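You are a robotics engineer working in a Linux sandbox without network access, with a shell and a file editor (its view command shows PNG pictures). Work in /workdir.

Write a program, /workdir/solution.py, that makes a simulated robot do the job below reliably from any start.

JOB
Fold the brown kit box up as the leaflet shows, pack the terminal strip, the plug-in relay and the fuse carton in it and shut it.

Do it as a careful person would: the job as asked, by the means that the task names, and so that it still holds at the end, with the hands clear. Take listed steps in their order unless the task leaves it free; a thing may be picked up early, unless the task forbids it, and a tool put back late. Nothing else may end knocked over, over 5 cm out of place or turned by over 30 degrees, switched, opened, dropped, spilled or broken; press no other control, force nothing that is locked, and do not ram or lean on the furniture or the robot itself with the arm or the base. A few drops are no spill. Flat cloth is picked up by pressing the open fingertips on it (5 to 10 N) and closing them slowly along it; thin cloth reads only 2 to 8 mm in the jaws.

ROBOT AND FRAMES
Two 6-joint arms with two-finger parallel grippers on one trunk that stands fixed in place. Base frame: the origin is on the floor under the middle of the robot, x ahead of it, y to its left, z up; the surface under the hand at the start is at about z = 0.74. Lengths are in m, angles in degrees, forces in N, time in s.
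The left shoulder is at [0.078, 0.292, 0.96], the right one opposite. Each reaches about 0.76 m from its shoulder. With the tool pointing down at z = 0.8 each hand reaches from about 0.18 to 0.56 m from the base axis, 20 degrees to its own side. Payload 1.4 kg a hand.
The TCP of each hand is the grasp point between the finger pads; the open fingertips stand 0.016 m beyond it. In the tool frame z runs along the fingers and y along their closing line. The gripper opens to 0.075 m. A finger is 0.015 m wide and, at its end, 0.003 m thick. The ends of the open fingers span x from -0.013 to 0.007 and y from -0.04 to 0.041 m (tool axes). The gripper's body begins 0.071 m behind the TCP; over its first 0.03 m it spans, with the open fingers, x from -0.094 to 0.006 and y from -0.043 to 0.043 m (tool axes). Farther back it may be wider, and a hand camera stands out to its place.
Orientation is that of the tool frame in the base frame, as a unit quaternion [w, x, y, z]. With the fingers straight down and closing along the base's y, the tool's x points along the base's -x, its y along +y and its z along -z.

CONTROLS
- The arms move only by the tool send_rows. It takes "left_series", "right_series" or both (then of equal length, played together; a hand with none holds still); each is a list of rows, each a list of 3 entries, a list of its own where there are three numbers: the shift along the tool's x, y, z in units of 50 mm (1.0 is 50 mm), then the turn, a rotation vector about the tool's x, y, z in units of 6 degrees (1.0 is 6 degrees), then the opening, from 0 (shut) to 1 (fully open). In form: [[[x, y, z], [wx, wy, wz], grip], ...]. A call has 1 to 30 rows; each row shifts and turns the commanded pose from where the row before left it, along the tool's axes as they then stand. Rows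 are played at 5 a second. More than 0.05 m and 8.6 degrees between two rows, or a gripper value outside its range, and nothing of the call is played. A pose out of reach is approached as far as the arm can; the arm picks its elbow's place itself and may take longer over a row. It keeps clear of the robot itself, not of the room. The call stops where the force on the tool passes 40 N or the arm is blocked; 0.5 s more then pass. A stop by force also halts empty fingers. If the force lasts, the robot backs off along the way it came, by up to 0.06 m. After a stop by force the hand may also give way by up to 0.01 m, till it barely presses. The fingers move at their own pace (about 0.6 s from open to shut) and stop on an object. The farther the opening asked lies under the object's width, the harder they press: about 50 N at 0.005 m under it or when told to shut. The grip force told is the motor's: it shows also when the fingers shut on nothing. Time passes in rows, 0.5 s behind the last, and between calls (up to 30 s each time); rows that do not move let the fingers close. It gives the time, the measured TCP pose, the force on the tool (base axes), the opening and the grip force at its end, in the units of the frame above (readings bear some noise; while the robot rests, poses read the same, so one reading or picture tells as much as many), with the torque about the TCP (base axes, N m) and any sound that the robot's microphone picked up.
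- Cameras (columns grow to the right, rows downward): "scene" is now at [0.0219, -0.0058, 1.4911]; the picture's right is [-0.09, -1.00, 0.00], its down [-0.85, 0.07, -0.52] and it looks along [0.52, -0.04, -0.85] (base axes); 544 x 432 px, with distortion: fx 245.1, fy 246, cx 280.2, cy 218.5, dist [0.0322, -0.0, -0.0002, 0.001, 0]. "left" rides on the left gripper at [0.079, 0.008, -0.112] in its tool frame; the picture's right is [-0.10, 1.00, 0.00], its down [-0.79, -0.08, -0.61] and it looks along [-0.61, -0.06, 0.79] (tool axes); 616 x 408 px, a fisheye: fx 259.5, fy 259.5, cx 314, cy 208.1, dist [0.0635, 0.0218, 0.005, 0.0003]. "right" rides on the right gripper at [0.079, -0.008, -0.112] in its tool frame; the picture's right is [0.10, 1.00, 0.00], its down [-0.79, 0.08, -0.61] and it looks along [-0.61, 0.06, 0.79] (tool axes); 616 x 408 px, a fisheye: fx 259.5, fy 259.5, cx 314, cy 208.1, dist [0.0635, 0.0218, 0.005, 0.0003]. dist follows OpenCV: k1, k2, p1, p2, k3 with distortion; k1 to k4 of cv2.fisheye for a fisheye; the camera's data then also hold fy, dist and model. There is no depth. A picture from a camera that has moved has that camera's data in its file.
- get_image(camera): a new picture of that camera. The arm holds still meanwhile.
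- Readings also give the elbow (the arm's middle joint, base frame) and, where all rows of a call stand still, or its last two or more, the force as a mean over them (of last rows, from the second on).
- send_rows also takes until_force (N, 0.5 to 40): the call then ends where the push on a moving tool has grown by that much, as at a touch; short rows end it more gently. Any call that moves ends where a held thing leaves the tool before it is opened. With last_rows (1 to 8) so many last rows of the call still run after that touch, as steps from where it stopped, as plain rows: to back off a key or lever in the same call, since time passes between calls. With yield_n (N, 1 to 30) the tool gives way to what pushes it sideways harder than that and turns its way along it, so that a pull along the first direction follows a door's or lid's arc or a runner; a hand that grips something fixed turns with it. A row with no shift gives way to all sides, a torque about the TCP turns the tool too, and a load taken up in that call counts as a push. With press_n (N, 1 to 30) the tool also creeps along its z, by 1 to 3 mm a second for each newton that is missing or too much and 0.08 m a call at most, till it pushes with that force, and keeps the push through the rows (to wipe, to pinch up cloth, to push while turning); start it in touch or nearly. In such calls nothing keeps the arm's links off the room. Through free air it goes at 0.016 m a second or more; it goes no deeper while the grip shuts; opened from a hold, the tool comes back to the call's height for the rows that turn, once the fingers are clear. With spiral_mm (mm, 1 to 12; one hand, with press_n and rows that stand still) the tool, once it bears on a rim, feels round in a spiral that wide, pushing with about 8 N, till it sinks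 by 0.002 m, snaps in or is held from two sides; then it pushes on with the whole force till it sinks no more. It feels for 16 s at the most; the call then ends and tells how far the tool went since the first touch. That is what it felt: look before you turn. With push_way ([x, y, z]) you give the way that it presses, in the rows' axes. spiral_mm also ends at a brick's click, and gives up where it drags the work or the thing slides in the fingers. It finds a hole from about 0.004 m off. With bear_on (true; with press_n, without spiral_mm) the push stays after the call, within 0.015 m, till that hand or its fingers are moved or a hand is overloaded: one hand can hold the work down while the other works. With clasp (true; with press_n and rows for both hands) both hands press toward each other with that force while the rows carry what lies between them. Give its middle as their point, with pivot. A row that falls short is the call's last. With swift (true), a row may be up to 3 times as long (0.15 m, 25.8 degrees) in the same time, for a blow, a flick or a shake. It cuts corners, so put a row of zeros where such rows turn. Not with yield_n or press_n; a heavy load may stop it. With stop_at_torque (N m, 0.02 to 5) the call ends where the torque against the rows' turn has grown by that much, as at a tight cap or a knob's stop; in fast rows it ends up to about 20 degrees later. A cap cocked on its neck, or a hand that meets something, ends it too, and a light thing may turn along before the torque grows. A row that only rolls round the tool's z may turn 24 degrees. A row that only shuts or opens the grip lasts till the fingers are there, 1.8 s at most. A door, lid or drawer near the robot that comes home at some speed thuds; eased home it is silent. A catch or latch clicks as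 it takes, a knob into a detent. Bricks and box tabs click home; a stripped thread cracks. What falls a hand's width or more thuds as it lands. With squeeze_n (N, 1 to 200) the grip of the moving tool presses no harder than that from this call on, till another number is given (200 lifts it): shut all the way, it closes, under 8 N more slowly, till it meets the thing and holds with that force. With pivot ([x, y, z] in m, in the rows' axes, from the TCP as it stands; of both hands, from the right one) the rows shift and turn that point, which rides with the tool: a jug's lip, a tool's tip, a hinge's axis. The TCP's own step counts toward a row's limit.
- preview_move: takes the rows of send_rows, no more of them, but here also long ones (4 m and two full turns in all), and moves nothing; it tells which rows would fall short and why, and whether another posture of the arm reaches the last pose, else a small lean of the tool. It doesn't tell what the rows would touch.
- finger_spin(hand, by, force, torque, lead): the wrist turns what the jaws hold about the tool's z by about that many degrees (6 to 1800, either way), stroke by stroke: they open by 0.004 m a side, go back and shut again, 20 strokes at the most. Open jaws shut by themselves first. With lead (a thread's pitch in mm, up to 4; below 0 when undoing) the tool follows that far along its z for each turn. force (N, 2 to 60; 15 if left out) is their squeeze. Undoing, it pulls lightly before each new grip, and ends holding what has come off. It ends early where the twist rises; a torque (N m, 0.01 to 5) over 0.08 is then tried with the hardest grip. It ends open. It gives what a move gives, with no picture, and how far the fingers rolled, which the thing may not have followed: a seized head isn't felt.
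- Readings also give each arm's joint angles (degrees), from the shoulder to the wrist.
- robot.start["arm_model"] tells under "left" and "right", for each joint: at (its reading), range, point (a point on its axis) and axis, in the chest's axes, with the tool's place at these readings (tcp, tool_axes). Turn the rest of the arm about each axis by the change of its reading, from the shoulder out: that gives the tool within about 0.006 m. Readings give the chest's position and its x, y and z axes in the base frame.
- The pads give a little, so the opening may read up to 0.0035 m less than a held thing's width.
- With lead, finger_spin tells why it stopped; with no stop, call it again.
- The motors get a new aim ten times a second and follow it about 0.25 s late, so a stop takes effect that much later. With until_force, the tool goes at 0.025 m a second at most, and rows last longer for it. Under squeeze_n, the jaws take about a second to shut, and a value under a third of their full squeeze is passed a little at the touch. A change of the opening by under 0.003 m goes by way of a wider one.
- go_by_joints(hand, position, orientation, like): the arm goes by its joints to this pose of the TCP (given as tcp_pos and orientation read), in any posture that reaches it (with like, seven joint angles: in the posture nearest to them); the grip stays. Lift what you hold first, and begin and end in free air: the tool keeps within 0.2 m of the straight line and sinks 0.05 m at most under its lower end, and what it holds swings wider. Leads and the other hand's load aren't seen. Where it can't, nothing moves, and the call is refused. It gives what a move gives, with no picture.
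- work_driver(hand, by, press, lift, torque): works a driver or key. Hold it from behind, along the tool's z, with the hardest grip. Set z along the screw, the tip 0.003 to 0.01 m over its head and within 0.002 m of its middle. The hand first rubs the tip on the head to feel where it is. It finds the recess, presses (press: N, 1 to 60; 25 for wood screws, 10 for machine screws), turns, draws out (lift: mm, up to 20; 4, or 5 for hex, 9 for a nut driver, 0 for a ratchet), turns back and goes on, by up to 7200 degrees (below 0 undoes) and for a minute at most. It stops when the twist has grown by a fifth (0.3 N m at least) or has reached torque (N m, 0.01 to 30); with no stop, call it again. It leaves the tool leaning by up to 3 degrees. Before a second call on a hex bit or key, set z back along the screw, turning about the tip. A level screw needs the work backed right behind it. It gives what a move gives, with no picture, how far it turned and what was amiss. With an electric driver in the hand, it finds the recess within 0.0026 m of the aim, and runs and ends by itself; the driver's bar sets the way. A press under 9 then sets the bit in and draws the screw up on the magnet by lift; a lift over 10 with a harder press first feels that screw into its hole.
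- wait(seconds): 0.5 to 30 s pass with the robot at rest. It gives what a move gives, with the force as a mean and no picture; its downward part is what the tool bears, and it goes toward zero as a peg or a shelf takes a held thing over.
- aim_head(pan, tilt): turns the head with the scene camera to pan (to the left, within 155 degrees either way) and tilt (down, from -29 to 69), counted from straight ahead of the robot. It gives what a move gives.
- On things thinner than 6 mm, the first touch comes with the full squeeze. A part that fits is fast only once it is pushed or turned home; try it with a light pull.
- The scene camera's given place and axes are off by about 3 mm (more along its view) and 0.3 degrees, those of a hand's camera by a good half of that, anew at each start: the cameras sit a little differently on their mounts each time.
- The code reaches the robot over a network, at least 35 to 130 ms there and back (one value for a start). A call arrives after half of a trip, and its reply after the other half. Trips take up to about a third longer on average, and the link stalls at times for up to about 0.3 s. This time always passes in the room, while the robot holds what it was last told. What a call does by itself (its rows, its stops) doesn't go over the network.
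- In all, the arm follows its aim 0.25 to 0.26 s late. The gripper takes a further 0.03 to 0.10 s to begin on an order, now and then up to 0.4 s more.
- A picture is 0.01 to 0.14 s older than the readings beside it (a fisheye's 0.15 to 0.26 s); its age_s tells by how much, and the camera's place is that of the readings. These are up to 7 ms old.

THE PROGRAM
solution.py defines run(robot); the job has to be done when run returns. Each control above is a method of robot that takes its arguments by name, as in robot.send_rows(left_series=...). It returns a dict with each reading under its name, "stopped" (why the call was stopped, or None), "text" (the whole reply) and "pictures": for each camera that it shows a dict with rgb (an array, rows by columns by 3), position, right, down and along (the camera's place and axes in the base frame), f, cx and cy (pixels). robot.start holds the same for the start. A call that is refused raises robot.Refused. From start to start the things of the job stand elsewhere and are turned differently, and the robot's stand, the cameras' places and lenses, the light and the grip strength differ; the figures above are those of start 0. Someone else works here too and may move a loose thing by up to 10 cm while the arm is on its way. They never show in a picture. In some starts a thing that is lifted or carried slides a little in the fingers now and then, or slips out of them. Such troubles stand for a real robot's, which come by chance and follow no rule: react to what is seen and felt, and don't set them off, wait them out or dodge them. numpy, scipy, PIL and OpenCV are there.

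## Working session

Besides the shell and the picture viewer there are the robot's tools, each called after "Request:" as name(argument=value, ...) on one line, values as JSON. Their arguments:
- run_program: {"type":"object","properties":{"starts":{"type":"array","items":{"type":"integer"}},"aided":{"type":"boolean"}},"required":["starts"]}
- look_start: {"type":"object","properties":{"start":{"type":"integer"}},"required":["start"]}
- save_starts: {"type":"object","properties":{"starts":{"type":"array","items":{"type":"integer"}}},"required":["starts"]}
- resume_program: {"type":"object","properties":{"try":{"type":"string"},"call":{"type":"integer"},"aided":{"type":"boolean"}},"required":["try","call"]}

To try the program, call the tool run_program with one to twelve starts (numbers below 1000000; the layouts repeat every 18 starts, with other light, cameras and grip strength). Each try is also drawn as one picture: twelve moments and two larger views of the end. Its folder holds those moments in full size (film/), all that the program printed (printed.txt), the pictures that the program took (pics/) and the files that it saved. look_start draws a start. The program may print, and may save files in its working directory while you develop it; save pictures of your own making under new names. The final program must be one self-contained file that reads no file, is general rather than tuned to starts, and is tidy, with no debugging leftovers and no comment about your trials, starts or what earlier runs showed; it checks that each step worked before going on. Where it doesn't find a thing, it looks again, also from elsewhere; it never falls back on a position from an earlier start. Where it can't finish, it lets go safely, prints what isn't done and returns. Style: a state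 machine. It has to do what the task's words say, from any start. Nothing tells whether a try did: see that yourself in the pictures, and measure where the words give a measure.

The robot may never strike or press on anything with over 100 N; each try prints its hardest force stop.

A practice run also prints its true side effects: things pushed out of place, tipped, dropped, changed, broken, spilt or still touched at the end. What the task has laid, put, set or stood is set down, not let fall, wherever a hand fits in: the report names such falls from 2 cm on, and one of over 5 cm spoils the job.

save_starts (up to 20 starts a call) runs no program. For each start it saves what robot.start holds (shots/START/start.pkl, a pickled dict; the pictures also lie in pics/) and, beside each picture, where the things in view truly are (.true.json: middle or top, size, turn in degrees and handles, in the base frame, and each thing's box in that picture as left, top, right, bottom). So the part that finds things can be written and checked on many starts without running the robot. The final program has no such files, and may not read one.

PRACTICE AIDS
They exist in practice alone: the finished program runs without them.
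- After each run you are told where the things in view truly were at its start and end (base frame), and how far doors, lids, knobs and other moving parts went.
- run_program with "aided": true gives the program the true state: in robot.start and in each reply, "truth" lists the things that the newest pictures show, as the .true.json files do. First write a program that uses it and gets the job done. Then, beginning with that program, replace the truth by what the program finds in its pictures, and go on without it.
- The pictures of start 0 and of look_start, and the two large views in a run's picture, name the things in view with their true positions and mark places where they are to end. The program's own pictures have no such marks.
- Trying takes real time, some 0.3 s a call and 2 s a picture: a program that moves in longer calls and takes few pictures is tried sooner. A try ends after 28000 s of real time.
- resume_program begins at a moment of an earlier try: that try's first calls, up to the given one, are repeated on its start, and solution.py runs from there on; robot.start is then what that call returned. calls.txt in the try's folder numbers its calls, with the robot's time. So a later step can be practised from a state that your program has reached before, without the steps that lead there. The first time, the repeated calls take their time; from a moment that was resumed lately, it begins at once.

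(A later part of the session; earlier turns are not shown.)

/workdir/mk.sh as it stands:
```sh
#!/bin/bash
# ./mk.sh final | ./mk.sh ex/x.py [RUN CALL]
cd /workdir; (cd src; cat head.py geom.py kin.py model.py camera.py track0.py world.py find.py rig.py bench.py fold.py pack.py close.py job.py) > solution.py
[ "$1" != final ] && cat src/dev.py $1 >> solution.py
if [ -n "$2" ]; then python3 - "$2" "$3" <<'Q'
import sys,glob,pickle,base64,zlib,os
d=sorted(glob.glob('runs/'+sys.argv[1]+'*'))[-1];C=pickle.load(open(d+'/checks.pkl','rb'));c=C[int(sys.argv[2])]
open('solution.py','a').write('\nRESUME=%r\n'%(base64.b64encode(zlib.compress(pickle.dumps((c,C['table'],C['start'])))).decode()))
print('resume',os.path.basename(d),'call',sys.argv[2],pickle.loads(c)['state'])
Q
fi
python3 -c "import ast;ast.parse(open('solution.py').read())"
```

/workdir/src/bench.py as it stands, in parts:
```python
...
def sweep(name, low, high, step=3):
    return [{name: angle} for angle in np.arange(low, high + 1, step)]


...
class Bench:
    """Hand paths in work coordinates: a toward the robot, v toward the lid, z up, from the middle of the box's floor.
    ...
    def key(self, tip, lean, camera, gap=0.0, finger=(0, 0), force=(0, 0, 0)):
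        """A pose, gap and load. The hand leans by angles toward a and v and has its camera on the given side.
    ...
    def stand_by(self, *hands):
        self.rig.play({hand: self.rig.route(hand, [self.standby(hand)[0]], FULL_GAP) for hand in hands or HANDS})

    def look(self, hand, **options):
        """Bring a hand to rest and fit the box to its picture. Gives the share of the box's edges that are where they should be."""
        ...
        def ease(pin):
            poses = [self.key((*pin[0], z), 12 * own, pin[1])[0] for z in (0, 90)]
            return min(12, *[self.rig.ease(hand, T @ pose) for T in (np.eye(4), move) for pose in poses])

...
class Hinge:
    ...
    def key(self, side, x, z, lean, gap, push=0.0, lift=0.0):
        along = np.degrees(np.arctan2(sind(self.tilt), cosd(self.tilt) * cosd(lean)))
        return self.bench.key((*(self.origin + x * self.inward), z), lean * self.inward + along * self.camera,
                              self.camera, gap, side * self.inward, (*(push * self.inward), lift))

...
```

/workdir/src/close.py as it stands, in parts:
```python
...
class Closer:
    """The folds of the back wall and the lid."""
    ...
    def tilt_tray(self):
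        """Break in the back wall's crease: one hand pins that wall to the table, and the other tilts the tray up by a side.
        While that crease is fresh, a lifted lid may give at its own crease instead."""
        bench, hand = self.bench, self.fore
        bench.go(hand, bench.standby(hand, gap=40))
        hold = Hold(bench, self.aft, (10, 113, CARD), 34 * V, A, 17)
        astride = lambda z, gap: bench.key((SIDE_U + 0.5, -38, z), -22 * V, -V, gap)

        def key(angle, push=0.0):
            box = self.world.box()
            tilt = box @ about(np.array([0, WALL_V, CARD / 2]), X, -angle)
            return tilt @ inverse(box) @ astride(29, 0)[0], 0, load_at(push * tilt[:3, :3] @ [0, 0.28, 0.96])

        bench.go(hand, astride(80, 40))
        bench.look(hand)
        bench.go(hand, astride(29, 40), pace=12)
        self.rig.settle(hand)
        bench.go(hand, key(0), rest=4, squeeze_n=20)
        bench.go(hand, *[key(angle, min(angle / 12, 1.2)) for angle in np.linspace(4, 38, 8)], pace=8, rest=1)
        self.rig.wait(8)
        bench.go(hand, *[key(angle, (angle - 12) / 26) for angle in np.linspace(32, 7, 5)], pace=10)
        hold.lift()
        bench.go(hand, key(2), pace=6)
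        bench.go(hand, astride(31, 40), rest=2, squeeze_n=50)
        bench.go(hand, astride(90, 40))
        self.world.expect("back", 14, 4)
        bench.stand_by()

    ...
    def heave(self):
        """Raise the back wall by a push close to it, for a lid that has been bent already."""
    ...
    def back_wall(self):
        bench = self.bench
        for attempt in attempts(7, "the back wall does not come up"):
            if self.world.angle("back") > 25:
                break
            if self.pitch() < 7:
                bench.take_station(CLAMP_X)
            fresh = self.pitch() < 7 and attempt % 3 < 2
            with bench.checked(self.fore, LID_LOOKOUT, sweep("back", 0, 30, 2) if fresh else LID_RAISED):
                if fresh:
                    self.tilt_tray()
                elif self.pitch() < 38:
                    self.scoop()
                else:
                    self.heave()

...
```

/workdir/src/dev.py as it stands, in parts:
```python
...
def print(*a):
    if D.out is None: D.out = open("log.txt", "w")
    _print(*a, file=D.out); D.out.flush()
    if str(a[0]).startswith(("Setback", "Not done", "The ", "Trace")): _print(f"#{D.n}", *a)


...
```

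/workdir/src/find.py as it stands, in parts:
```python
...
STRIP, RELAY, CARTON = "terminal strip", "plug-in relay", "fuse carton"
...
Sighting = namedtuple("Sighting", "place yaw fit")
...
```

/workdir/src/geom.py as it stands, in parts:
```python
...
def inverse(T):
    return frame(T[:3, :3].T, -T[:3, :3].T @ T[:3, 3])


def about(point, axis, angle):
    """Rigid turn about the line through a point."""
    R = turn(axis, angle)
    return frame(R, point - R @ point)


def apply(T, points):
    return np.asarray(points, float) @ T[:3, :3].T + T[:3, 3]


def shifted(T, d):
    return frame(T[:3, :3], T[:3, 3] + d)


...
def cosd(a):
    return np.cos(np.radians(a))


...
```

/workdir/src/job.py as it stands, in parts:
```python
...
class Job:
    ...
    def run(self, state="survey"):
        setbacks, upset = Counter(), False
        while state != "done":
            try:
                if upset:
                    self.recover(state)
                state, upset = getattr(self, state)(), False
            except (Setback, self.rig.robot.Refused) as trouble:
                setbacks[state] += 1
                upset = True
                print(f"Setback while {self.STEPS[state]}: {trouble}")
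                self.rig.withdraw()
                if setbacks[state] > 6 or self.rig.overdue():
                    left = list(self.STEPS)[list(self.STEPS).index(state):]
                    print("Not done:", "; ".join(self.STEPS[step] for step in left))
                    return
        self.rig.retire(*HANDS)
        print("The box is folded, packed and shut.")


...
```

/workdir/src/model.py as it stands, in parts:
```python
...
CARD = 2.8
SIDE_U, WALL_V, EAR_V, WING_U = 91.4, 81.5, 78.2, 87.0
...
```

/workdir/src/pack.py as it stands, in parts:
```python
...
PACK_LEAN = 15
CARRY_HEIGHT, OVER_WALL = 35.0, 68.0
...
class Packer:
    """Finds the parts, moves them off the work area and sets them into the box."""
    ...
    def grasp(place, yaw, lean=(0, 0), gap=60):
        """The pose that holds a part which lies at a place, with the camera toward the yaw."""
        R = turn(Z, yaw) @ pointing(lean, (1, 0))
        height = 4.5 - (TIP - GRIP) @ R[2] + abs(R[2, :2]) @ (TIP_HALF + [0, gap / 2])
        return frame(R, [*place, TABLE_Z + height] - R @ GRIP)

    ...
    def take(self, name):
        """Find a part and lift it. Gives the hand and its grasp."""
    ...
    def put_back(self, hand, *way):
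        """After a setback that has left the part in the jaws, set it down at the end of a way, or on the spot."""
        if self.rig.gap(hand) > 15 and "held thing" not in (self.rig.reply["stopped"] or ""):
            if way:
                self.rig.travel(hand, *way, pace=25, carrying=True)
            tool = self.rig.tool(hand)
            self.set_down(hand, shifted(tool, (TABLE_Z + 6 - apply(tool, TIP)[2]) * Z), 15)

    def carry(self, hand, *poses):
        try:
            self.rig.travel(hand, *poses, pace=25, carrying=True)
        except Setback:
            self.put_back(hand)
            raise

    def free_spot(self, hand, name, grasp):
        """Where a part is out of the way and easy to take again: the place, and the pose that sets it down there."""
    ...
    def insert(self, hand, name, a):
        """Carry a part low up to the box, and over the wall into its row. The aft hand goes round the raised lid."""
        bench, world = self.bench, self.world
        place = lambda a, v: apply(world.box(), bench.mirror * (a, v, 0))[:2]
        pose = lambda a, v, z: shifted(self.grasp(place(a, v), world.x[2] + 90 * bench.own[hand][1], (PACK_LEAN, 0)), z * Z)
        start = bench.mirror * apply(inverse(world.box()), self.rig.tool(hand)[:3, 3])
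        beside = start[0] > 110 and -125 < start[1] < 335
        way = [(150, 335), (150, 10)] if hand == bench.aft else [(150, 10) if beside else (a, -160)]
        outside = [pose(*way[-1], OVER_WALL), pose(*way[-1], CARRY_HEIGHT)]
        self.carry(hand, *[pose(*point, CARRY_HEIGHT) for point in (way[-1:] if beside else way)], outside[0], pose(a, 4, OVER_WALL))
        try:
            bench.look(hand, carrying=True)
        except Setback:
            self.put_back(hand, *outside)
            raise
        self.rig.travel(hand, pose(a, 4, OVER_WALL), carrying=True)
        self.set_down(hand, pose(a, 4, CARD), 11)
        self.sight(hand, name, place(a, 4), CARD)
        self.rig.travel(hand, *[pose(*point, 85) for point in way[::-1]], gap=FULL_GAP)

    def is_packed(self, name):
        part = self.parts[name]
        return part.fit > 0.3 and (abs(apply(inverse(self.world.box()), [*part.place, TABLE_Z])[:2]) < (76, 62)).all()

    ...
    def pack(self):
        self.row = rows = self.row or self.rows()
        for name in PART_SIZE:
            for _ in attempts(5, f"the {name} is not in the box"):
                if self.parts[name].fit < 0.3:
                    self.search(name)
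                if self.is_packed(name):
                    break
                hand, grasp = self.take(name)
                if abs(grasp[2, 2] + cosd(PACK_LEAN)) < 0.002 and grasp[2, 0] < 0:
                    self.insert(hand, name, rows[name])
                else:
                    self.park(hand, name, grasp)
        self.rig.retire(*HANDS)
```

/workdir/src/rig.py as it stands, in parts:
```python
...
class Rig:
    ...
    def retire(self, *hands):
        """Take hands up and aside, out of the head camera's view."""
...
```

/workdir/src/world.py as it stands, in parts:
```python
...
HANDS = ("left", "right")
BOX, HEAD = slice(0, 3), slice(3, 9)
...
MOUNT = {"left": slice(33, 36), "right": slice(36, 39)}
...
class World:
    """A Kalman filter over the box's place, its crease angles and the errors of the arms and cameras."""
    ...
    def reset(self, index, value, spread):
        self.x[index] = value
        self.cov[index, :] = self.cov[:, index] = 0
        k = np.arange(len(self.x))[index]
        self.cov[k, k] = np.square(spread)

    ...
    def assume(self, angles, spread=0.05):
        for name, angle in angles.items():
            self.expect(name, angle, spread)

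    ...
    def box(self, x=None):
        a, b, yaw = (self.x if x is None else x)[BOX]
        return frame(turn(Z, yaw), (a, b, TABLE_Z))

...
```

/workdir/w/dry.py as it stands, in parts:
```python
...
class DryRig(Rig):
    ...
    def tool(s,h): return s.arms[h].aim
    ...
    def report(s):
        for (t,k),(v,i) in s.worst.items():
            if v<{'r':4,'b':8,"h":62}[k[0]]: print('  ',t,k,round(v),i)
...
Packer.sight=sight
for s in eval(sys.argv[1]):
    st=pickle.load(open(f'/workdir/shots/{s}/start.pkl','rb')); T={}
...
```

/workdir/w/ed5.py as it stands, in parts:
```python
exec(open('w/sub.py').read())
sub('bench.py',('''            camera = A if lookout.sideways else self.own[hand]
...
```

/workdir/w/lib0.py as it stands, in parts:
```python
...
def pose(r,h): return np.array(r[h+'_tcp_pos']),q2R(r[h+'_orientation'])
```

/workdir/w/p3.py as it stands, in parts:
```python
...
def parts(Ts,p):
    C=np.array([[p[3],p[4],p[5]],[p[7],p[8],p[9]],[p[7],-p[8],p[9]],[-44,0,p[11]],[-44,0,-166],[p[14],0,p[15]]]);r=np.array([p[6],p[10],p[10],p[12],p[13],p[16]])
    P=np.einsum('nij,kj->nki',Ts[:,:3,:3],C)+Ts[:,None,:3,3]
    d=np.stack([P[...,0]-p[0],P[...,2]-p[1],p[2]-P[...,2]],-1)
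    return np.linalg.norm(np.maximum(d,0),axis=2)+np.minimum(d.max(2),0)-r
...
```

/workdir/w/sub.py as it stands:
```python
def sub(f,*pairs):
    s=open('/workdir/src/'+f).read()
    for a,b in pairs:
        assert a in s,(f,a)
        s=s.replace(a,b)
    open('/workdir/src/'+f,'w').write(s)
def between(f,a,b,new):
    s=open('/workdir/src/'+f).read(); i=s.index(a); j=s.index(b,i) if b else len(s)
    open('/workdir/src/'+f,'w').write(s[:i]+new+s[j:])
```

```bash
cd /workdir; python3 w/calls.py 071_start46 198 203 q; echo; python3 w/calls.py 071_start46 570 573 q; echo; python3 w/calls.py 071_start46 612 618 q; echo; python3 w/calls.py 071_start46 725 729 q; echo; python3 w/calls.py 071_start37 219 222 q; echo; python3 w/calls.py 071_start37 693 699 q; echo; python3 w/calls.py 071_start38 217 222 q; echo; python3 w/calls.py 071_start50 245 249 q; grep -c "def tilt_tray" src/close.py
```

```text
#200 take_ed<clamp l [144,-32,4] off[2,-2,-3] g43/0 F[0,0,2] q[50,17,147,-8,91,-43] dq[-0.1,0.4,0.3,-0.1,-0.2,-0.2] c[0.2,0.8,0.3,-0.3,-0.3,0.1] s+=15  
#201 settle<take_ed l [143,-30,6] off[0,-0,-1] g43/0 F[-0,0,-2] q[51,17,147,-8,92,-43] dq[0.2,0.3,-0.3,0.5,0.3,0.1] c[0.2,-0.5,-0.9,0.7,0.6,0.2]   
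#202 take_ed<clamp l [141,-33,3] off[7,-3,1] g29/0 F[1,-1,3] q[50,17,147,-8,91,-43] dq[0.1,-0.9,0.3,1.7,-0.7,0.3] c[-0.4,1.2,0.6,1.0,-0.6,0.0]   stopped in row 3 (left hand): the force on the too
#203 anchor<withdra l [126,-33,8] off[-1,0,1] g31/0 F[0,0,1] q[50,17,147,-8,91,-43] dq[0.1,0.0,-0.2,0.1,0.4,-0.1] c[0.0,-0.0,-0.0,0.0,-0.0,-0.0] r [61,269,114] off[-0,-0,0] g75/0 F[0,0,0] q[17,6,123,44,76,-71] dq[-0.1,-0.0,0.0,0.0,-0.2,-0.2] c[0.0,0.0,-0.0,0.0,0.0,0.0]   

#571 take_ed<clamp r [131,220,7] off[0,0,0] g37/0 F[0,0,2] q[41,7,161,-19,88,-47] dq[-0.0,-0.1,-0.2,0.5,0.1,-0.0] c[0.4,0.3,0.4,-0.1,0.3,0.1] front=90 top=81 inner=98 s+=89 fe+=90 be+=94 w+=14 fe-=90  
#572 take_ed<clamp r [129,223,5] off[6,3,2] g29/0 F[2,1,4] q[41,8,162,-19,88,-47] dq[0.1,-1.8,0.4,2.4,-0.2,0.3] c[-0.2,0.8,0.9,1.6,-0.5,0.1]   stopped in row 3 (right hand): the force on the to
#573 anchor<withdra l [83,-143,112] off[0,0,0] g75/0 F[-0,-1,-0] q[18,7,123,48,76,-69] dq[-0.0,-0.0,0.0,-0.0,0.0,-0.0] c[-0.0,-0.0,0.0,-0.0,0.0,-0.0] r [118,223,9] off[-0,-0,0] g29/0 F[1,0,3] q[41,8,162,-19,88,-47] dq[0.0,-0.0,-0.0,0.1,0.0,0.0] c[0.0,0.0,-0.0,0.0,0.0,0.0]   

#613 take_ed<clamp r [132,220,6] off[2,-0,-0] g51/0 F[0,0,1] q[32,13,147,1,76,-53] dq[0.3,-0.2,0.4,-0.2,0.0,0.1] c[0.5,0.3,0.7,-0.5,-0.2,-0.1] front=90 top=81 inner=98 s+=89 be+=94 w+=25 s-=89 w-=91  
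#614 settle<take_ed r [132,221,6] off[3,1,-0] g51/0 F[3,0,1] q[31,13,147,2,76,-53] dq[-0.1,0.1,-0.0,0.7,-0.2,0.1] c[-0.1,0.4,-0.4,1.0,-0.2,-0.2]   
#615 settle<take_ed r [130,220,6] off[0,-0,0] g51/0 F[1,2,1] q[32,13,147,1,76,-54] dq[0.2,0.0,-0.1,0.2,0.1,-0.1] c[0.3,0.4,-0.4,-0.4,0.4,-0.2]   
#616 take_ed<clamp r [127,222,2] off[6,2,0] g37/0 F[1,0,7] q[32,14,147,1,76,-54] dq[0.1,-0.5,0.3,1.0,-0.2,0.2] c[-0.1,0.9,0.9,0.3,0.2,-0.3]   
#617 clamp<raise_p r [97,216,21] off[20,-4,-2] g9/23 F[4,4,14] q[32,11,147,2,77,-54] dq[11.8,-34.2,49.0,-56.5,15.8,12.7] c[-0.1,0.8,-0.3,-0.5,0.5,-0.5] w+=59  stopped in row 4 (right hand): the force on the to
#618 anchor<withdra l [2,-150,111] off[-0,0,-0] g75/0 F[1,0,1] q[14,23,103,54,76,-76] dq[-0.0,0.2,-0.2,0.2,-0.0,-0.0] c[-0.0,-0.0,0.0,0.0,-0.0,-0.0] r [95,217,22] off[-1,0,0] g8/20 F[3,3,12] q[32,11,146,2,77,-54] dq[0.0,-0.0,-0.1,0.1,0.2,0.1] c[-0.0,-0.0,0.0,-0.0,-0.0,-0.0]   

#726 take_ed<clamp r [10,324,4] off[0,-0,-0] g46/0 F[0,-1,0] q[4,37,108,30,80,9] dq[0.1,-0.3,0.7,-0.8,0.1,0.4] c[-0.5,0.6,0.8,-0.9,0.2,0.1] front=90 top=81 inner=98 flap=22 fe+=90 w+=95 s-=89 fe-=90 w-=90  
#727 take_ed<clamp r [11,318,-1] off[1,1,-1] g31/0 F[0,-1,5] q[4,38,108,30,80,9] dq[-0.0,0.1,0.2,-0.1,0.4,0.3] c[-0.5,1.3,1.2,-1.4,0.2,-0.0]   
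#728 clamp<flap r [11,303,4] off[1,22,-21] g24/6 F[-0,0,2] q[4,38,107,30,80,9] dq[-11.5,0.3,6.1,-8.7,-17.1,-11.2] c[0.1,1.1,-0.0,-0.3,0.1,0.1]   stopped in row 2 (right hand): the force on the to
#729 anchor<withdra l [-0,-154,111] off[0,-0,-0] g75/0 F[0,-0,1] q[13,25,99,55,76,-77] dq[0.0,-0.0,0.0,-0.0,0.0,0.0] c[-0.0,-0.0,0.0,-0.0,0.0,-0.0] r [11,302,4] off[0,0,-0] g26/0 F[-1,-1,0] q[4,38,107,30,80,9] dq[0.0,0.0,-0.0,0.0,0.1,-0.0] c[-0.0,0.0,-0.0,0.0,0.0,-0.0]   

#220 take_ed<clamp l [143,-31,6] off[0,-1,-1] g40/0 F[-0,0,1] q[52,16,147,-13,90,-42] dq[-0.1,0.2,-0.2,0.4,-0.1,-0.3] c[0.2,0.9,0.1,-0.3,0.5,0.2] s+=13 s-=88  
#221 take_ed<clamp l [141,-36,2] off[6,-6,-1] g26/0 F[1,-1,5] q[52,17,148,-13,90,-41] dq[0.0,-0.7,0.5,1.6,0.0,0.3] c[-0.4,1.5,0.6,1.3,0.3,-0.3]   stopped in row 3 (left hand): the force on the too
#222 anchor<withdra l [128,-36,6] off[0,-0,0] g26/0 F[1,-2,4] q[52,17,148,-13,90,-41] dq[0.1,0.0,-0.1,0.3,0.1,-0.1] c[0.0,0.0,-0.0,-0.0,0.0,0.0] r [65,275,114] off[0,0,0] g75/0 F[-0,0,0] q[14,4,125,45,75,-75] dq[-0.0,0.0,-0.0,-0.0,0.0,-0.0] c[-0.0,0.0,-0.0,-0.0,0.0,-0.0]   

#694 take_ed<clamp r [132,222,5] off[1,2,-1] g38/0 F[1,1,2] q[37,8,160,-17,86,-54] dq[-0.2,0.4,-0.2,0.4,-0.1,-0.4] c[-0.1,0.7,0.5,-0.5,-0.2,-0.2] front=90 top=80 inner=99 s+=90 fe+=90 be+=94 w+=15 fe-=90  
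#695 settle<take_ed r [132,220,5] off[1,0,-1] g38/0 F[-1,-0,-1] q[37,8,160,-18,86,-54] dq[0.1,0.3,0.2,-0.5,0.0,0.1] c[0.3,-0.7,0.6,-0.7,0.4,0.5]   
#696 settle<take_ed r [127,218,9] off[-4,-2,2] g38/0 F[0,0,-2] q[37,8,160,-17,86,-54] dq[-0.1,-0.2,-0.6,0.1,0.0,-0.2] c[0.3,-0.8,-0.8,0.4,0.4,-0.1]   
#697 settle<take_ed r [132,221,6] off[0,1,-1] g38/0 F[0,0,1] q[37,8,160,-17,86,-54] dq[0.0,0.1,0.1,-0.1,0.1,-0.1] c[0.3,0.5,0.5,-0.5,0.3,0.4]   
#698 take_ed<clamp r [128,223,4] off[5,3,1] g24/0 F[1,-1,4] q[37,9,160,-17,86,-54] dq[-0.0,-1.2,0.1,2.3,-0.3,0.2] c[-0.1,1.0,-0.1,1.2,-0.4,0.1]   stopped in row 3 (right hand): the force on the to
#699 anchor<withdra l [80,-147,112] off[-0,-0,0] g75/0 F[-1,0,-0] q[18,6,123,44,73,-69] dq[0.0,0.0,0.0,-0.0,0.0,0.0] c[0.0,0.0,0.0,-0.0,0.0,0.0] r [117,223,8] off[0,-0,-0] g24/0 F[2,-0,4] q[37,9,160,-17,86,-54] dq[0.0,0.0,-0.0,0.0,0.0,0.0] c[-0.0,0.0,-0.0,-0.0,0.0,-0.0]   

#218 take_ed<clamp l [144,-32,6] off[1,-2,-1] g41/0 F[-0,-1,1] q[53,16,147,-12,91,-43] dq[0.0,0.0,0.3,0.0,-0.0,-0.3] c[0.2,0.6,0.6,-0.6,0.4,0.1] s+=14  
#219 settle<take_ed l [141,-29,7] off[-1,1,1] g41/0 F[2,-2,2] q[53,16,147,-12,91,-43] dq[-0.0,0.1,-0.2,-0.0,0.0,-0.2] c[0.2,0.6,-0.5,-0.6,0.4,0.3]   
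#220 settle<take_ed l [142,-30,7] off[-1,0,0] g41/0 F[-0,1,1] q[53,16,147,-12,91,-43] dq[0.0,0.1,-0.1,-0.0,0.2,-0.0] c[0.2,0.6,0.5,-0.6,0.4,0.4]   
#221 take_ed<clamp l [138,-33,5] off[4,-3,2] g32/0 F[1,-1,1] q[53,17,147,-12,91,-43] dq[0.2,-1.0,0.0,2.0,0.1,0.2] c[-0.1,1.2,0.9,0.9,-0.8,0.0]   stopped in row 3 (left hand): the force on the too
#222 anchor<withdra l [125,-33,9] off[0,0,0] g32/0 F[0,0,0] q[53,17,147,-12,91,-43] dq[0.0,-0.0,0.0,-0.0,0.0,-0.0] c[0.0,-0.0,0.0,-0.0,0.0,-0.0] r [62,272,112] off[0,0,0] g75/0 F[-0,-0,0] q[14,4,125,45,76,-73] dq[-0.0,0.0,-0.0,-0.0,0.0,-0.0] c[-0.0,0.0,-0.0,-0.0,0.0,-0.0]   

#246 prise<raise_p l [69,-30,9] off[0,-0,-0] g75/0 F[0,1,2] q[48,33,115,30,91,-41] dq[0.0,0.0,0.1,-0.1,-0.0,0.2] c[-0.4,0.7,0.3,-0.2,-0.4,-0.6] s-=88  
#247 prise<raise_p l [88,-29,1] off[4,1,-1] g74/0 F[-4,1,20] q[48,34,115,29,90,-42] dq[0.0,-0.1,0.1,0.5,-1.2,-0.8] c[0.1,3.9,2.7,-0.8,-6.4,-0.3]   
#248 prise<raise_p l [87,-31,2] off[4,-1,-1] g62/0 F[-1,-0,1] q[48,35,114,31,90,-42] dq[0.4,0.0,0.2,0.6,-0.0,-0.2] c[-0.7,5.2,1.3,-3.3,-3.8,-1.0]   stopped in row 4 (left hand): the force on the too
#249 anchor<withdra l [107,-31,1] off[-0,0,0] g64/0 F[-0,1,0] q[48,35,114,31,90,-42] dq[-0.0,-0.0,0.0,-0.1,-0.1,-0.0] c[-0.0,0.0,-0.0,0.0,0.0,-0.0] r [55,269,112] off[-0,-0,0] g74/0 F[-1,1,1] q[16,8,121,46,76,-79] dq[-0.1,-0.0,0.0,-0.0,-0.2,-0.1] c[-0.0,-0.0,0.0,-0.0,0.0,-0.0]   
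1
```

```bash
cd /workdir; cat > w/t1.py <<'Q'
src=open('/workdir/w/dry.py').read(); exec(src[:src.index('for s in eval')])
import itertools
st=pickle.load(open('/workdir/shots/0/start.pkl','rb'))
rig=DryRig(st); w=rig.world
for x in (398,412,426):
  w.reset(BOX,[x,50,180],1)
  b=Bench(rig,type('T',(),dict(near_edge=250)))
  for s,pa,lean,fl,gv in [(1,10,34,22,-38),(1,-20,42,22,-38),(1,-20,42,30,-36),(1,-30,46,30,-36),(-1,30,34,22,-38),(-1,30,42,22,-38),(-1,30,42,28,-36)]:
    pin=b.key((pa,113,CARD),lean*V,A); up=b.key((pa,113,90),lean*V,A); box=w.box()
    g=b.key((s*(SIDE_U+.5),gv,29),-fl*V,-V)[0]
    P=[box@about(np.array([0,WALL_V,CARD/2]),X,-a)@inverse(box)@g for a in (0,20,38,42)]
    print(x,s,pa,lean,fl,'ease aft',round(rig.ease(b.aft,pin[0])),round(rig.ease(b.aft,up[0])),'fore',[round(rig.ease(b.fore,p)) for p in P],'clear',[round(between(p,0,pin[0],0)) for p in P])
Q
python3 w/t1.py
```

```text
398 1 10 34 22 ease aft 56 55 fore [40, 40, 16, 10] clear [114, 78, 49, 45]
398 1 -20 42 22 ease aft 48 48 fore [40, 40, 16, 10] clear [136, 104, 72, 63]
398 1 -20 42 30 ease aft 48 48 fore [40, 40, 25, 19] clear [150, 117, 83, 73]
398 1 -30 46 30 ease aft 44 44 fore [40, 40, 25, 19] clear [160, 127, 92, 82]
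398 -1 30 34 22 ease aft 50 57 fore [41, 10, -78, -103] clear [105, 70, 37, 31]
398 -1 30 42 22 ease aft 48 48 fore [41, 10, -78, -103] clear [117, 81, 48, 40]
398 -1 30 42 28 ease aft 48 48 fore [45, 19, -57, -81] clear [127, 91, 56, 49]
412 1 10 34 22 ease aft 56 53 fore [47, 42, 15, 8] clear [114, 78, 49, 45]
412 1 -20 42 22 ease aft 48 48 fore [47, 42, 15, 8] clear [136, 104, 72, 63]
412 1 -20 42 30 ease aft 48 48 fore [45, 47, 24, 18] clear [150, 117, 83, 73]
412 1 -30 46 30 ease aft 44 44 fore [45, 47, 24, 18] clear [160, 127, 92, 82]
412 -1 30 34 22 ease aft 56 56 fore [35, -1, -95, -120] clear [105, 70, 37, 31]
412 -1 30 42 22 ease aft 48 48 fore [35, -1, -95, -120] clear [117, 81, 48, 40]
412 -1 30 42 28 ease aft 48 48 fore [39, 10, -74, -99] clear [127, 91, 56, 49]
426 1 10 34 22 ease aft 56 51 fore [53, 41, 14, 7] clear [114, 78, 49, 45]
426 1 -20 42 22 ease aft 48 48 fore [53, 41, 14, 7] clear [136, 104, 72, 63]
426 1 -20 42 30 ease aft 48 48 fore [48, 48, 23, 16] clear [150, 117, 83, 73]
426 1 -30 46 30 ease aft 44 44 fore [48, 48, 23, 16] clear [160, 127, 92, 82]
426 -1 30 34 22 ease aft 56 54 fore [29, -21, -114, -139] clear [105, 70, 37, 31]
426 -1 30 42 22 ease aft 48 48 fore [29, -21, -114, -139] clear [117, 81, 48, 40]
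426 -1 30 42 28 ease aft 48 48 fore [33, -2, -93, -117] clear [127, 91, 56, 49]
```

```bash
cd /workdir; sed -i 's/for s,pa,lean,fl,gv in .*/for s,pa,lean,fl,gv in [(1,18,42,30,-36),(1,18,46,33,-36),(1,18,44,34,-35)]:/; s/(0,20,38,42)/(0,20,36,40)/' w/t1.py; python3 w/t1.py
```

```text
398 1 18 42 30 ease aft 48 48 fore [40, 40, 28, 22] clear [139, 103, 71, 64]
398 1 18 46 33 ease aft 44 44 fore [40, 40, 31, 25] clear [152, 115, 83, 75]
398 1 18 44 34 ease aft 46 46 fore [39, 40, 32, 26] clear [150, 113, 81, 74]
412 1 18 42 30 ease aft 48 48 fore [45, 47, 27, 21] clear [139, 103, 71, 64]
412 1 18 46 33 ease aft 44 44 fore [43, 47, 30, 24] clear [152, 115, 83, 75]
412 1 18 44 34 ease aft 46 46 fore [42, 47, 31, 25] clear [150, 113, 81, 74]
426 1 18 42 30 ease aft 48 48 fore [48, 48, 26, 19] clear [139, 103, 71, 64]
426 1 18 46 33 ease aft 44 44 fore [46, 51, 29, 23] clear [152, 115, 83, 75]
426 1 18 44 34 ease aft 46 46 fore [46, 52, 30, 24] clear [150, 113, 81, 74]
```

```bash
cd /workdir; cat > /tmp/e2.py <<'Q'
exec(open('w/sub.py').read())
sub('close.py',('(10, 113, CARD), 34 * V, A, 17','(22, 113, CARD), 43 * V, A, 17'),('(SIDE_U + 0.5, -38, z), -22 * V','(SIDE_U + 0.5, -36, z), -32 * V'),
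    ('np.linspace(4, 38, 8)','np.linspace(4, 37, 8)'),('sweep("back", 0, 30, 2)','sweep("back", 0, 20, 2)'))
sub('job.py',('setbacks[state] > 6','setbacks[state] > 9'))
Q
python3 /tmp/e2.py; grep -l "" runs/0[5-7]*/log.txt | wc -l; grep -B4 "Setback while \(packing\|clearing\)" runs/0[4-7]*/log.txt | grep -v "sight\|gauge" | cut -c1-220 | head -40; grep -n "PART_SIZE =\|PART_HEIGHT =" src/*.py; (python3 w/dry.py "[0]" > /tmp/d0.txt & python3 w/dry.py "[4]" > /tmp/d4.txt; wait); cat /tmp/d0.txt /tmp/d4.txt
```

```text
59
runs/070_start34/log.txt-> #81 t108 r173 park left terminal strip 
runs/070_start34/log.txt-   !! call 82 stopped stopped in row 9 (left hand): the held thing left the tool; the commanded pose is now the measured one
runs/070_start34/log.txt:Setback while clearing the work area: stopped in row 9 (left hand): the held thing left the tool; the commanded pose is now the measured one
--
runs/071_start45/log.txt-> #846 t1512 r2424 insert right fuse carton 43
runs/071_start45/log.txt-   !! call 848 stopped stopped in row 25 (right hand): the held thing left the tool; the commanded pose is now the measured one
runs/071_start45/log.txt:Setback while packing the parts: stopped in row 25 (right hand): the held thing left the tool; the commanded pose is now the measured one
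--
runs/071_start45/log.txt-> #883 t1580 r2515 insert left fuse carton 43
runs/071_start45/log.txt-  #889 p134 look l 0.14 box 439,67,160 err [-25.1 -15.9  20.1] back 40(+1) lid 3(+4)
runs/071_start45/log.txt:Setback while packing the parts: the box is not where it was
--
runs/071_start45/log.txt-== #902 t1611 r2561 pack
runs/071_start45/log.txt-> #902 t1611 r2561 take fuse carton
runs/071_start45/log.txt-  #936 p144 search fuse carton fit 0.00 None 0 true [405.  49. 764.] -76.0 tilt 144
runs/071_start45/log.txt:Setback while packing the parts: the fuse carton is nowhere to be seen
runs/071_start45/log.txt-  #943 p145 track scene 0.86 box 439,67,160 err [9.3 5.4 0.1] be+ 90(+5)!!
runs/071_start45/log.txt-== #947 t1670 r2634 pack
runs/071_start45/log.txt-  #975 p153 search fuse carton fit 0.00 None 0 true [405.  49. 764.] -76.0 tilt 144
runs/071_start45/log.txt:Setback while packing the parts: the fuse carton is nowhere to be seen
runs/071_start45/log.txt-  #982 p154 track scene 0.86 box 439,67,160 err [9.4 5.5 0.1] be+ 90(+5)!!
runs/071_start45/log.txt-== #986 t1722 r2694 pack
runs/071_start45/log.txt-  #1014 p162 search fuse carton fit 0.00 None 0 true [405.  49. 764.] -76.0 tilt 144
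runs/071_start45/log.txt:Setback while packing the parts: the fuse carton is nowhere to be seen
runs/071_start45/log.txt-  #1021 p163 track scene 0.89 box 439,67,160 err [9.6 5.9 0.1] be+ 90(+5)!!
runs/071_start45/log.txt-== #1025 t1774 r2758 pack
runs/071_start45/log.txt-  #1053 p171 search fuse carton fit 0.00 None 0 true [405.  49. 764.] -76.0 tilt 144
runs/071_start45/log.txt:Setback while packing the parts: the fuse carton is nowhere to be seen
runs/071_start45/log.txt-  #1060 p172 track scene 0.89 box 439,67,160 err [9.6 5.9 0.1] be+ 90(+5)!!
runs/071_start45/log.txt-== #1064 t1826 r2820 pack
runs/071_start45/log.txt-  #1092 p180 search fuse carton fit 0.00 None 0 true [405.  49. 764.] -76.0 tilt 144
runs/071_start45/log.txt:Setback while packing the parts: the fuse carton is nowhere to be seen
src/find.py:3:PART_HEIGHT = 21.0
src/find.py:5:PART_SIZE = {STRIP: (90, 28), RELAY: (46, 28), CARTON: (70, 42)}
0 [ 431.   54. -157.] outer 430.0 [array([384., 279.]), array([653., 136.]), array([ 504., -406.])]
   parked fuse carton [ 400 -460]
   parked terminal strip [400 360]
   parked plug-in relay [400 480]
   poise  x401 hands 62 [25. 23. 71.]
   time 928.0
4 [350.  92. -26.] outer 408.0 [array([462., 495.]), array([303., 435.]), array([ 379., -280.])]
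   parked terminal strip [400 500]
   parked fuse carton [ 400 -360]
   shift  x334 hands 61 [ 3. -8.  4.]
   poise  x415 hands 62 [-25.  23.  71.]
   time 900.8
```

```bash
cd /workdir; cat > /tmp/e3.py <<'Q'
exec(open('w/sub.py').read())
between('pack.py','        start = bench.mirror * apply(inverse(world.box()), self.rig.tool','        try:\n            bench.look(hand, carrying=True)','''        tool = self.rig.tool(hand)
        start = bench.mirror * apply(inverse(world.box()), tool[:3, 3])
        beside = start[0] > 110 and -125 < start[1] < 335
        way = [(150, 335), (150, 10)] if hand == bench.aft else [(150, 10) if beside else (a, -160)]
        outside = [pose(*way[-1], OVER_WALL), pose(*way[-1], CARRY_HEIGHT)]
        if self.is_packed(name):
            entry = [shifted(tool, (OVER_WALL - CARRY_HEIGHT) * Z)]
        else:
            entry = [pose(*point, CARRY_HEIGHT) for point in (way[-1:] if beside else way)] + outside[:1]
        self.carry(hand, *entry, pose(a, 4, OVER_WALL))
''')
sub('pack.py',('"""Carry a part low up to the box, and over the wall into its row. The aft hand goes round the raised lid."""',
 '"""Carry a part low up to the box, and over the wall into its row. The aft hand goes round the raised lid.\n        A part that had slipped into the box is only lifted across."""'),
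 ('if abs(grasp[2, 2] + cosd(PACK_LEAN)) < 0.002 and grasp[2, 0] < 0:','if self.is_packed(name) or abs(grasp[2, 2] + cosd(PACK_LEAN)) < 0.002 and grasp[2, 0] < 0:'))
Q
python3 /tmp/e3.py; cat > ex/plain.py <<'Q'
_felt = World.felt_level
def felt(self, hand, error):
    _felt(self, hand, error); print(f"  level {hand[0]} {error:.1f} mount {self.x[MOUNT[hand]]}")
World.felt_level = felt
Q
cat > w/t2.py <<'Q'
# dry run of the fallback paths
src=open('/workdir/w/dry.py').read(); exec(src[:src.index('for s in eval')])
st=pickle.load(open('/workdir/shots/0/start.pkl','rb'))
rig=DryRig(st); w=rig.world; w.reset(BOX,[412,50,180],1)
b=Bench(rig,type('T',(),dict(near_edge=250))); c=Closer(b); w.assume(dict(back=14,lid=28,flap=55)); b.stand_by()
c.heave(); b.stand_by(); w.assume(dict(back=43,lid=5))
for place,yaw in (((255,40),90),((262,-150),80),((420,60),70),((400,-30),0)):
    p=Packer(b,{CARTON:Sighting(np.array(place,float),yaw,1)}); rig.retire(*HANDS); rig.tag='pack'; p.parts[CARTON]=Sighting(np.array(place,float),yaw,1)
    h,g=p.take(CARTON); print(place,h,round(g[2,2],3),p.is_packed(CARTON)); p.insert(h,CARTON,43); rig.report(); rig.worst={}
Q
python3 w/t2.py; cp -r src old/src_072; ./mk.sh ex/plain.py
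```

```text
(255, 40) left -0.966 False
(262, -150) right -0.966 False
(420, 60) left -0.966 True
(400, -30) right -0.966 False
```

Request:
run_program(starts=[55,56,57,58,60,61,62,63,65,66,67,69], aided=false)

```text
start 55: the program ran to its end; ended at 1626 s after 921 calls; force stops 0; side effects: none; picture: runs/072_start55/film.png
truly, at the start (base frame, m): brown kit box middle [0.376, 0.073, 0.741], turned -179.0 degrees; terminal strip middle [0.473, 0.29, 0.75], turned 171.0 degrees; brown kit box inside top [0.376, 0.071, 0.743], turned -179.0 degrees; plug-in relay middle [0.428, 0.355, 0.75], turned -50.0 degrees; fuse carton middle [0.4, -0.413, 0.75], turned -79.0 degrees; brown kit box right back ear middle [0.263, -0.035, 0.741], turned to 0.0 degrees (shut 90.0, open 0.0); brown kit box right lid wing middle [0.275, -0.139, 0.741], turned to 0.0 degrees (shut 90.0, open 0.0); brown kit box back wall middle [0.378, -0.033, 0.741], turned to -0.0 degrees (shut 90.0, open 0.0); brown kit box right side middle [0.26, 0.07, 0.741], turned to 0.0 degrees (shut 90.0, open 0.0); brown kit box lid middle [0.38, -0.134, 0.741], turned to 0.0 degrees (shut 90.0, open 0.0); brown kit box inner wall middle [0.372, 0.233, 0.741], turned to 0.0 degrees (shut 90.0, open 0.0); brown kit box wall top middle [0.373, 0.206, 0.741], turned to -0.0 degrees (shut 90.0, open 0.0); brown kit box front wall middle [0.373, 0.178, 0.741], turned to -0.0 degrees (shut 90.0, open 0.0); brown kit box right front ear middle [0.258, 0.178, 0.741], turned to -0.0 degrees (shut 90.0, open 0.0); brown kit box lid flap middle [0.382, -0.23, 0.741], turned to 0.0 degrees (shut 90.0, open 0.0); brown kit box left front ear middle [0.489, 0.183, 0.741], turned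 to -0.0 degrees (shut 90.0, open 0.0)
truly, at the end (base frame, m): brown kit box middle [0.411, 0.043, 0.741], turned 179.0 degrees; brown kit box inside top [0.411, 0.041, 0.743], turned 179.0 degrees; brown kit box wall top middle [0.413, 0.121, 0.79], turned to 81.1 degrees (shut 90.0, open 0.0); brown kit box front wall middle [0.413, 0.125, 0.766], turned to 89.5 degrees (shut 90.0, open 0.0); brown kit box inner wall middle [0.413, 0.118, 0.767], turned to 97.9 degrees (shut 90.0, open 0.0); brown kit box lid flap middle [0.413, 0.113, 0.765], turned to 85.3 degrees (shut 90.0, open 0.0); brown kit box right side middle [0.32, 0.045, 0.766], turned to 89.9 degrees (shut 90.0, open 0.0); brown kit box right lid wing middle [0.326, 0.04, 0.768], turned to 95.3 degrees (shut 90.0, open 0.0); brown kit box lid middle [0.411, 0.036, 0.787], turned to 94.4 degrees (shut 90.0, open 0.0); brown kit box right back ear middle [0.345, -0.034, 0.765], turned to 89.4 degrees (shut 90.0, open 0.0); brown kit box back wall middle [0.409, -0.04, 0.766], turned to 87.5 degrees (shut 90.0, open 0.0)
truly, parts that move: brown kit box right back ear turns from 90 (shut) to 0 (open) degrees: 0 at the start, -26.9 to 158.6 on the way, 89.4 at the end; brown kit box right lid wing turns from 90 (shut) to 0 (open) degrees: 0 at the start, 0 to 159.8 on the way, 95.3 at the end; brown kit box back wall turns from 90 (shut) to 0 (open) degrees: -0 at the start, -1.5 to 90.7 on the way, 87.5 at the end; brown kit box right side turns from 90 (shut) to 0 (open) degrees: 0 at the start, 0 to 145.7 on the way, 89.9 at the end; brown kit box lid turns from 90 (shut) to 0 (open) degrees: 0 at the start, -0.8 to 94.4 on the way, 94.4 at the end; brown kit box inner wall turns from 90 (shut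) to 0 (open) degrees: 0 at the start, 0 to 106.5 on the way, 97.9 at the end; brown kit box wall top turns from 90 (shut) to 0 (open) degrees: -0 at the start, -0 to 97.1 on the way, 81.1 at the end; brown kit box front wall turns from 90 (shut) to 0 (open) degrees: -0 at the start, -0.1 to 90.6 on the way, 89.5 at the end
#921 The box is folded, packed and shut.

start 56: the program ran to its end; ended at 1771 s after 940 calls; force stops 1, the hardest at 40 N; side effects: none; picture: runs/072_start56/film.png
truly, at the start (base frame, m): brown kit box middle [0.471, 0.077, 0.741], turned -179.0 degrees; terminal strip middle [0.463, 0.348, 0.75], turned 107.0 degrees; brown kit box inside top [0.471, 0.075, 0.743], turned -179.0 degrees; plug-in relay middle [0.613, 0.302, 0.75], turned -148.0 degrees; fuse carton middle [0.542, -0.301, 0.75], turned 33.0 degrees; brown kit box right back ear middle [0.357, -0.03, 0.741], turned to 0.0 degrees (shut 90.0, open 0.0); brown kit box right lid wing middle [0.368, -0.134, 0.741], turned to 0.0 degrees (shut 90.0, open 0.0); brown kit box right side middle [0.356, 0.076, 0.741], turned to 0.0 degrees (shut 90.0, open 0.0); brown kit box back wall middle [0.473, -0.029, 0.741], turned to -0.0 degrees (shut 90.0, open 0.0); brown kit box lid middle [0.474, -0.129, 0.741], turned to 0.0 degrees (shut 90.0, open 0.0); brown kit box right front ear middle [0.355, 0.183, 0.741], turned to -0.0 degrees (shut 90.0, open 0.0); brown kit box lid flap middle [0.475, -0.225, 0.741], turned to 0.0 degrees (shut 90.0, open 0.0); brown kit box front wall middle [0.47, 0.183, 0.741], turned to -0.0 degrees (shut 90.0, open 0.0); brown kit box left back ear middle [0.588, -0.027, 0.741], turned to 0.0 degrees (shut 90.0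, open 0.0); brown kit box wall top middle [0.47, 0.21, 0.741], turned to -0.0 degrees (shut 90.0, open 0.0); brown kit box left lid wing middle [0.579, -0.131, 0.741], turned to 0.0 degrees (shut 90.0, open 0.0)
truly, at the end (base frame, m): brown kit box middle [0.418, 0.056, 0.741], turned 178.0 degrees; brown kit box inside top [0.418, 0.054, 0.743], turned 178.0 degrees; brown kit box wall top middle [0.421, 0.134, 0.79], turned to 81.7 degrees (shut 90.0, open 0.0); brown kit box front wall middle [0.421, 0.137, 0.766], turned to 89.5 degrees (shut 90.0, open 0.0); brown kit box inner wall middle [0.421, 0.13, 0.767], turned to 97.4 degrees (shut 90.0, open 0.0); brown kit box lid flap middle [0.42, 0.126, 0.771], turned to 87.3 degrees (shut 90.0, open 0.0); brown kit box right side middle [0.326, 0.059, 0.766], turned to 89.8 degrees (shut 90.0, open 0.0); brown kit box right lid wing middle [0.332, 0.055, 0.772], turned to 95.4 degrees (shut 90.0, open 0.0); brown kit box lid middle [0.418, 0.048, 0.79], turned to 92.2 degrees (shut 90.0, open 0.0); brown kit box right back ear middle [0.35, -0.02, 0.766], turned to 89.4 degrees (shut 90.0, open 0.0); brown kit box back wall middle [0.415, -0.027, 0.766], turned to 87.3 degrees (shut 90.0, open 0.0)
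truly, parts that move: brown kit box right back ear turns from 90 (shut) to 0 (open) degrees: 0 at the start, -40.7 to 157.5 on the way, 89.4 at the end; brown kit box right lid wing turns from 90 (shut) to 0 (open) degrees: 0 at the start, 0 to 160.3 on the way, 95.4 at the end; brown kit box right side turns from 90 (shut) to 0 (open) degrees: 0 at the start, 0 to 149.6 on the way, 89.8 at the end; brown kit box back wall turns from 90 (shut) to 0 (open) degrees: -0 at the start, -0.8 to 90.6 on the way, 87.3 at the end; brown kit box lid turns from 90 (shut) to 0 (open) degrees: 0 at the start, -0.7 to 92.2 on the way, 92.2 at the end; brown kit box right front ear turns from 90 (shut) to 0 (open) degrees: -0 at the start, -40.8 to 145.9 on the way, 89.6 at the end; brown kit box lid flap turns from 90 (shut) to 0 (open) degrees: 0 at the start, 0 to 103.5 on the way, 87.3 at the end; brown kit box front wall turns from 90 (shut) to 0 (open) degrees: -0 at the start, -0.1 to 90.6 on the way, 89.5 at the end
#224 Setback while raising the sides: stopped in row 3 (left hand): the force on the tool passed its limit at 40 N (the readings are from after the stop); the commanded pose is now the measured one
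#940 The box is folded, packed and shut.

start 57: the program ran to its end; ended at 1975 s after 1078 calls; force stops 0; side effects: none; picture: runs/072_start57/film.png
truly, at the start (base frame, m): brown kit box middle [0.358, 0.101, 0.741], turned 148.0 degrees; terminal strip middle [0.518, 0.327, 0.75], turned -160.0 degrees; brown kit box inside top [0.357, 0.099, 0.743], turned 148.0 degrees; plug-in relay middle [0.481, 0.413, 0.75], turned 36.0 degrees; fuse carton middle [0.461, -0.443, 0.75], turned -52.0 degrees; brown kit box lid middle [0.249, -0.074, 0.741], turned to -0.0 degrees (shut 90.0, open 0.0); brown kit box back wall middle [0.302, 0.011, 0.741], turned to -0.0 degrees (shut 90.0, open 0.0); brown kit box left lid wing middle [0.336, -0.132, 0.741], turned to 0.0 degrees (shut 90.0, open 0.0); brown kit box right lid wing middle [0.158, -0.02, 0.741], turned to 0.0 degrees (shut 90.0, open 0.0); brown kit box lid flap middle [0.197, -0.155, 0.741], turned to 0.0 degrees (shut 90.0, open 0.0); brown kit box left back ear middle [0.4, -0.05, 0.741], turned to 0.0 degrees (shut 90.0, open 0.0); brown kit box right back ear middle [0.205, 0.073, 0.741], turned to 0.0 degrees (shut 90.0, open 0.0); brown kit box left side middle [0.456, 0.039, 0.741], turned to 0.0 degrees (shut 90.0, open 0.0); brown kit box right side middle [0.26, 0.162, 0.741], turned to 0.0 degrees (shut 90.0, open 0.0); brown kit box front wall middle [0.415, 0.19, 0.741], turned to -0.0 degrees (shut 90.0, open 0.0); brown kit box left front ear middle [0.513, 0.13, 0.741], turned to -0.0 degrees (shut 90.0, open 0.0)
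truly, at the end (base frame, m): brown kit box middle [0.434, 0.078, 0.741], turned 172.0 degrees; brown kit box inside top [0.434, 0.076, 0.743], turned 172.0 degrees; brown kit box wall top middle [0.445, 0.156, 0.79], turned to 81.9 degrees (shut 90.0, open 0.0); brown kit box front wall middle [0.445, 0.159, 0.766], turned to 89.5 degrees (shut 90.0, open 0.0); brown kit box inner wall middle [0.444, 0.152, 0.767], turned to 97.2 degrees (shut 90.0, open 0.0); brown kit box right side middle [0.344, 0.09, 0.766], turned to 90.1 degrees (shut 90.0, open 0.0); brown kit box right lid wing middle [0.349, 0.085, 0.768], turned to 95.1 degrees (shut 90.0, open 0.0); brown kit box lid middle [0.433, 0.071, 0.786], turned to 94.9 degrees (shut 90.0, open 0.0); brown kit box right back ear middle [0.36, 0.009, 0.765], turned to 89.4 degrees (shut 90.0, open 0.0)
truly, parts that move: brown kit box lid turns from 90 (shut) to 0 (open) degrees: -0 at the start, -0.8 to 94.9 on the way, 94.9 at the end; brown kit box back wall turns from 90 (shut) to 0 (open) degrees: -0 at the start, -1.3 to 90.7 on the way, 87.5 at the end; brown kit box left lid wing turns from 90 (shut) to 0 (open) degrees: 0 at the start, 0 to 151.8 on the way, 90.4 at the end; brown kit box right lid wing turns from 90 (shut) to 0 (open) degrees: 0 at the start, 0 to 159.6 on the way, 95.1 at the end; brown kit box lid flap turns from 90 (shut) to 0 (open) degrees: 0 at the start, 0 to 102.6 on the way, 84.8 at the end; brown kit box left back ear turns from 90 (shut) to 0 (open) degrees: 0 at the start, -21.5 to 149.5 on the way, 89.4 at the end; brown kit box right back ear turns from 90 (shut) to 0 (open) degrees: 0 at the start, -19.7 to 158.1 on the way, 89.4 at the end; brown kit box left side turns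 from 90 (shut) to 0 (open) degrees: 0 at the start, 0 to 145.3 on the way, 89.7 at the end
#128 Setback while raising the sides: the box is not where it was
#158 Setback while raising the sides: the box is not where it was
#997 Setback while shutting the lid: the box is not where it was
#1078 The box is folded, packed and shut.

start 58: the program ran to its end; ended at 1766 s after 961 calls; force stops 0; side effects: none; picture: runs/072_start58/film.png
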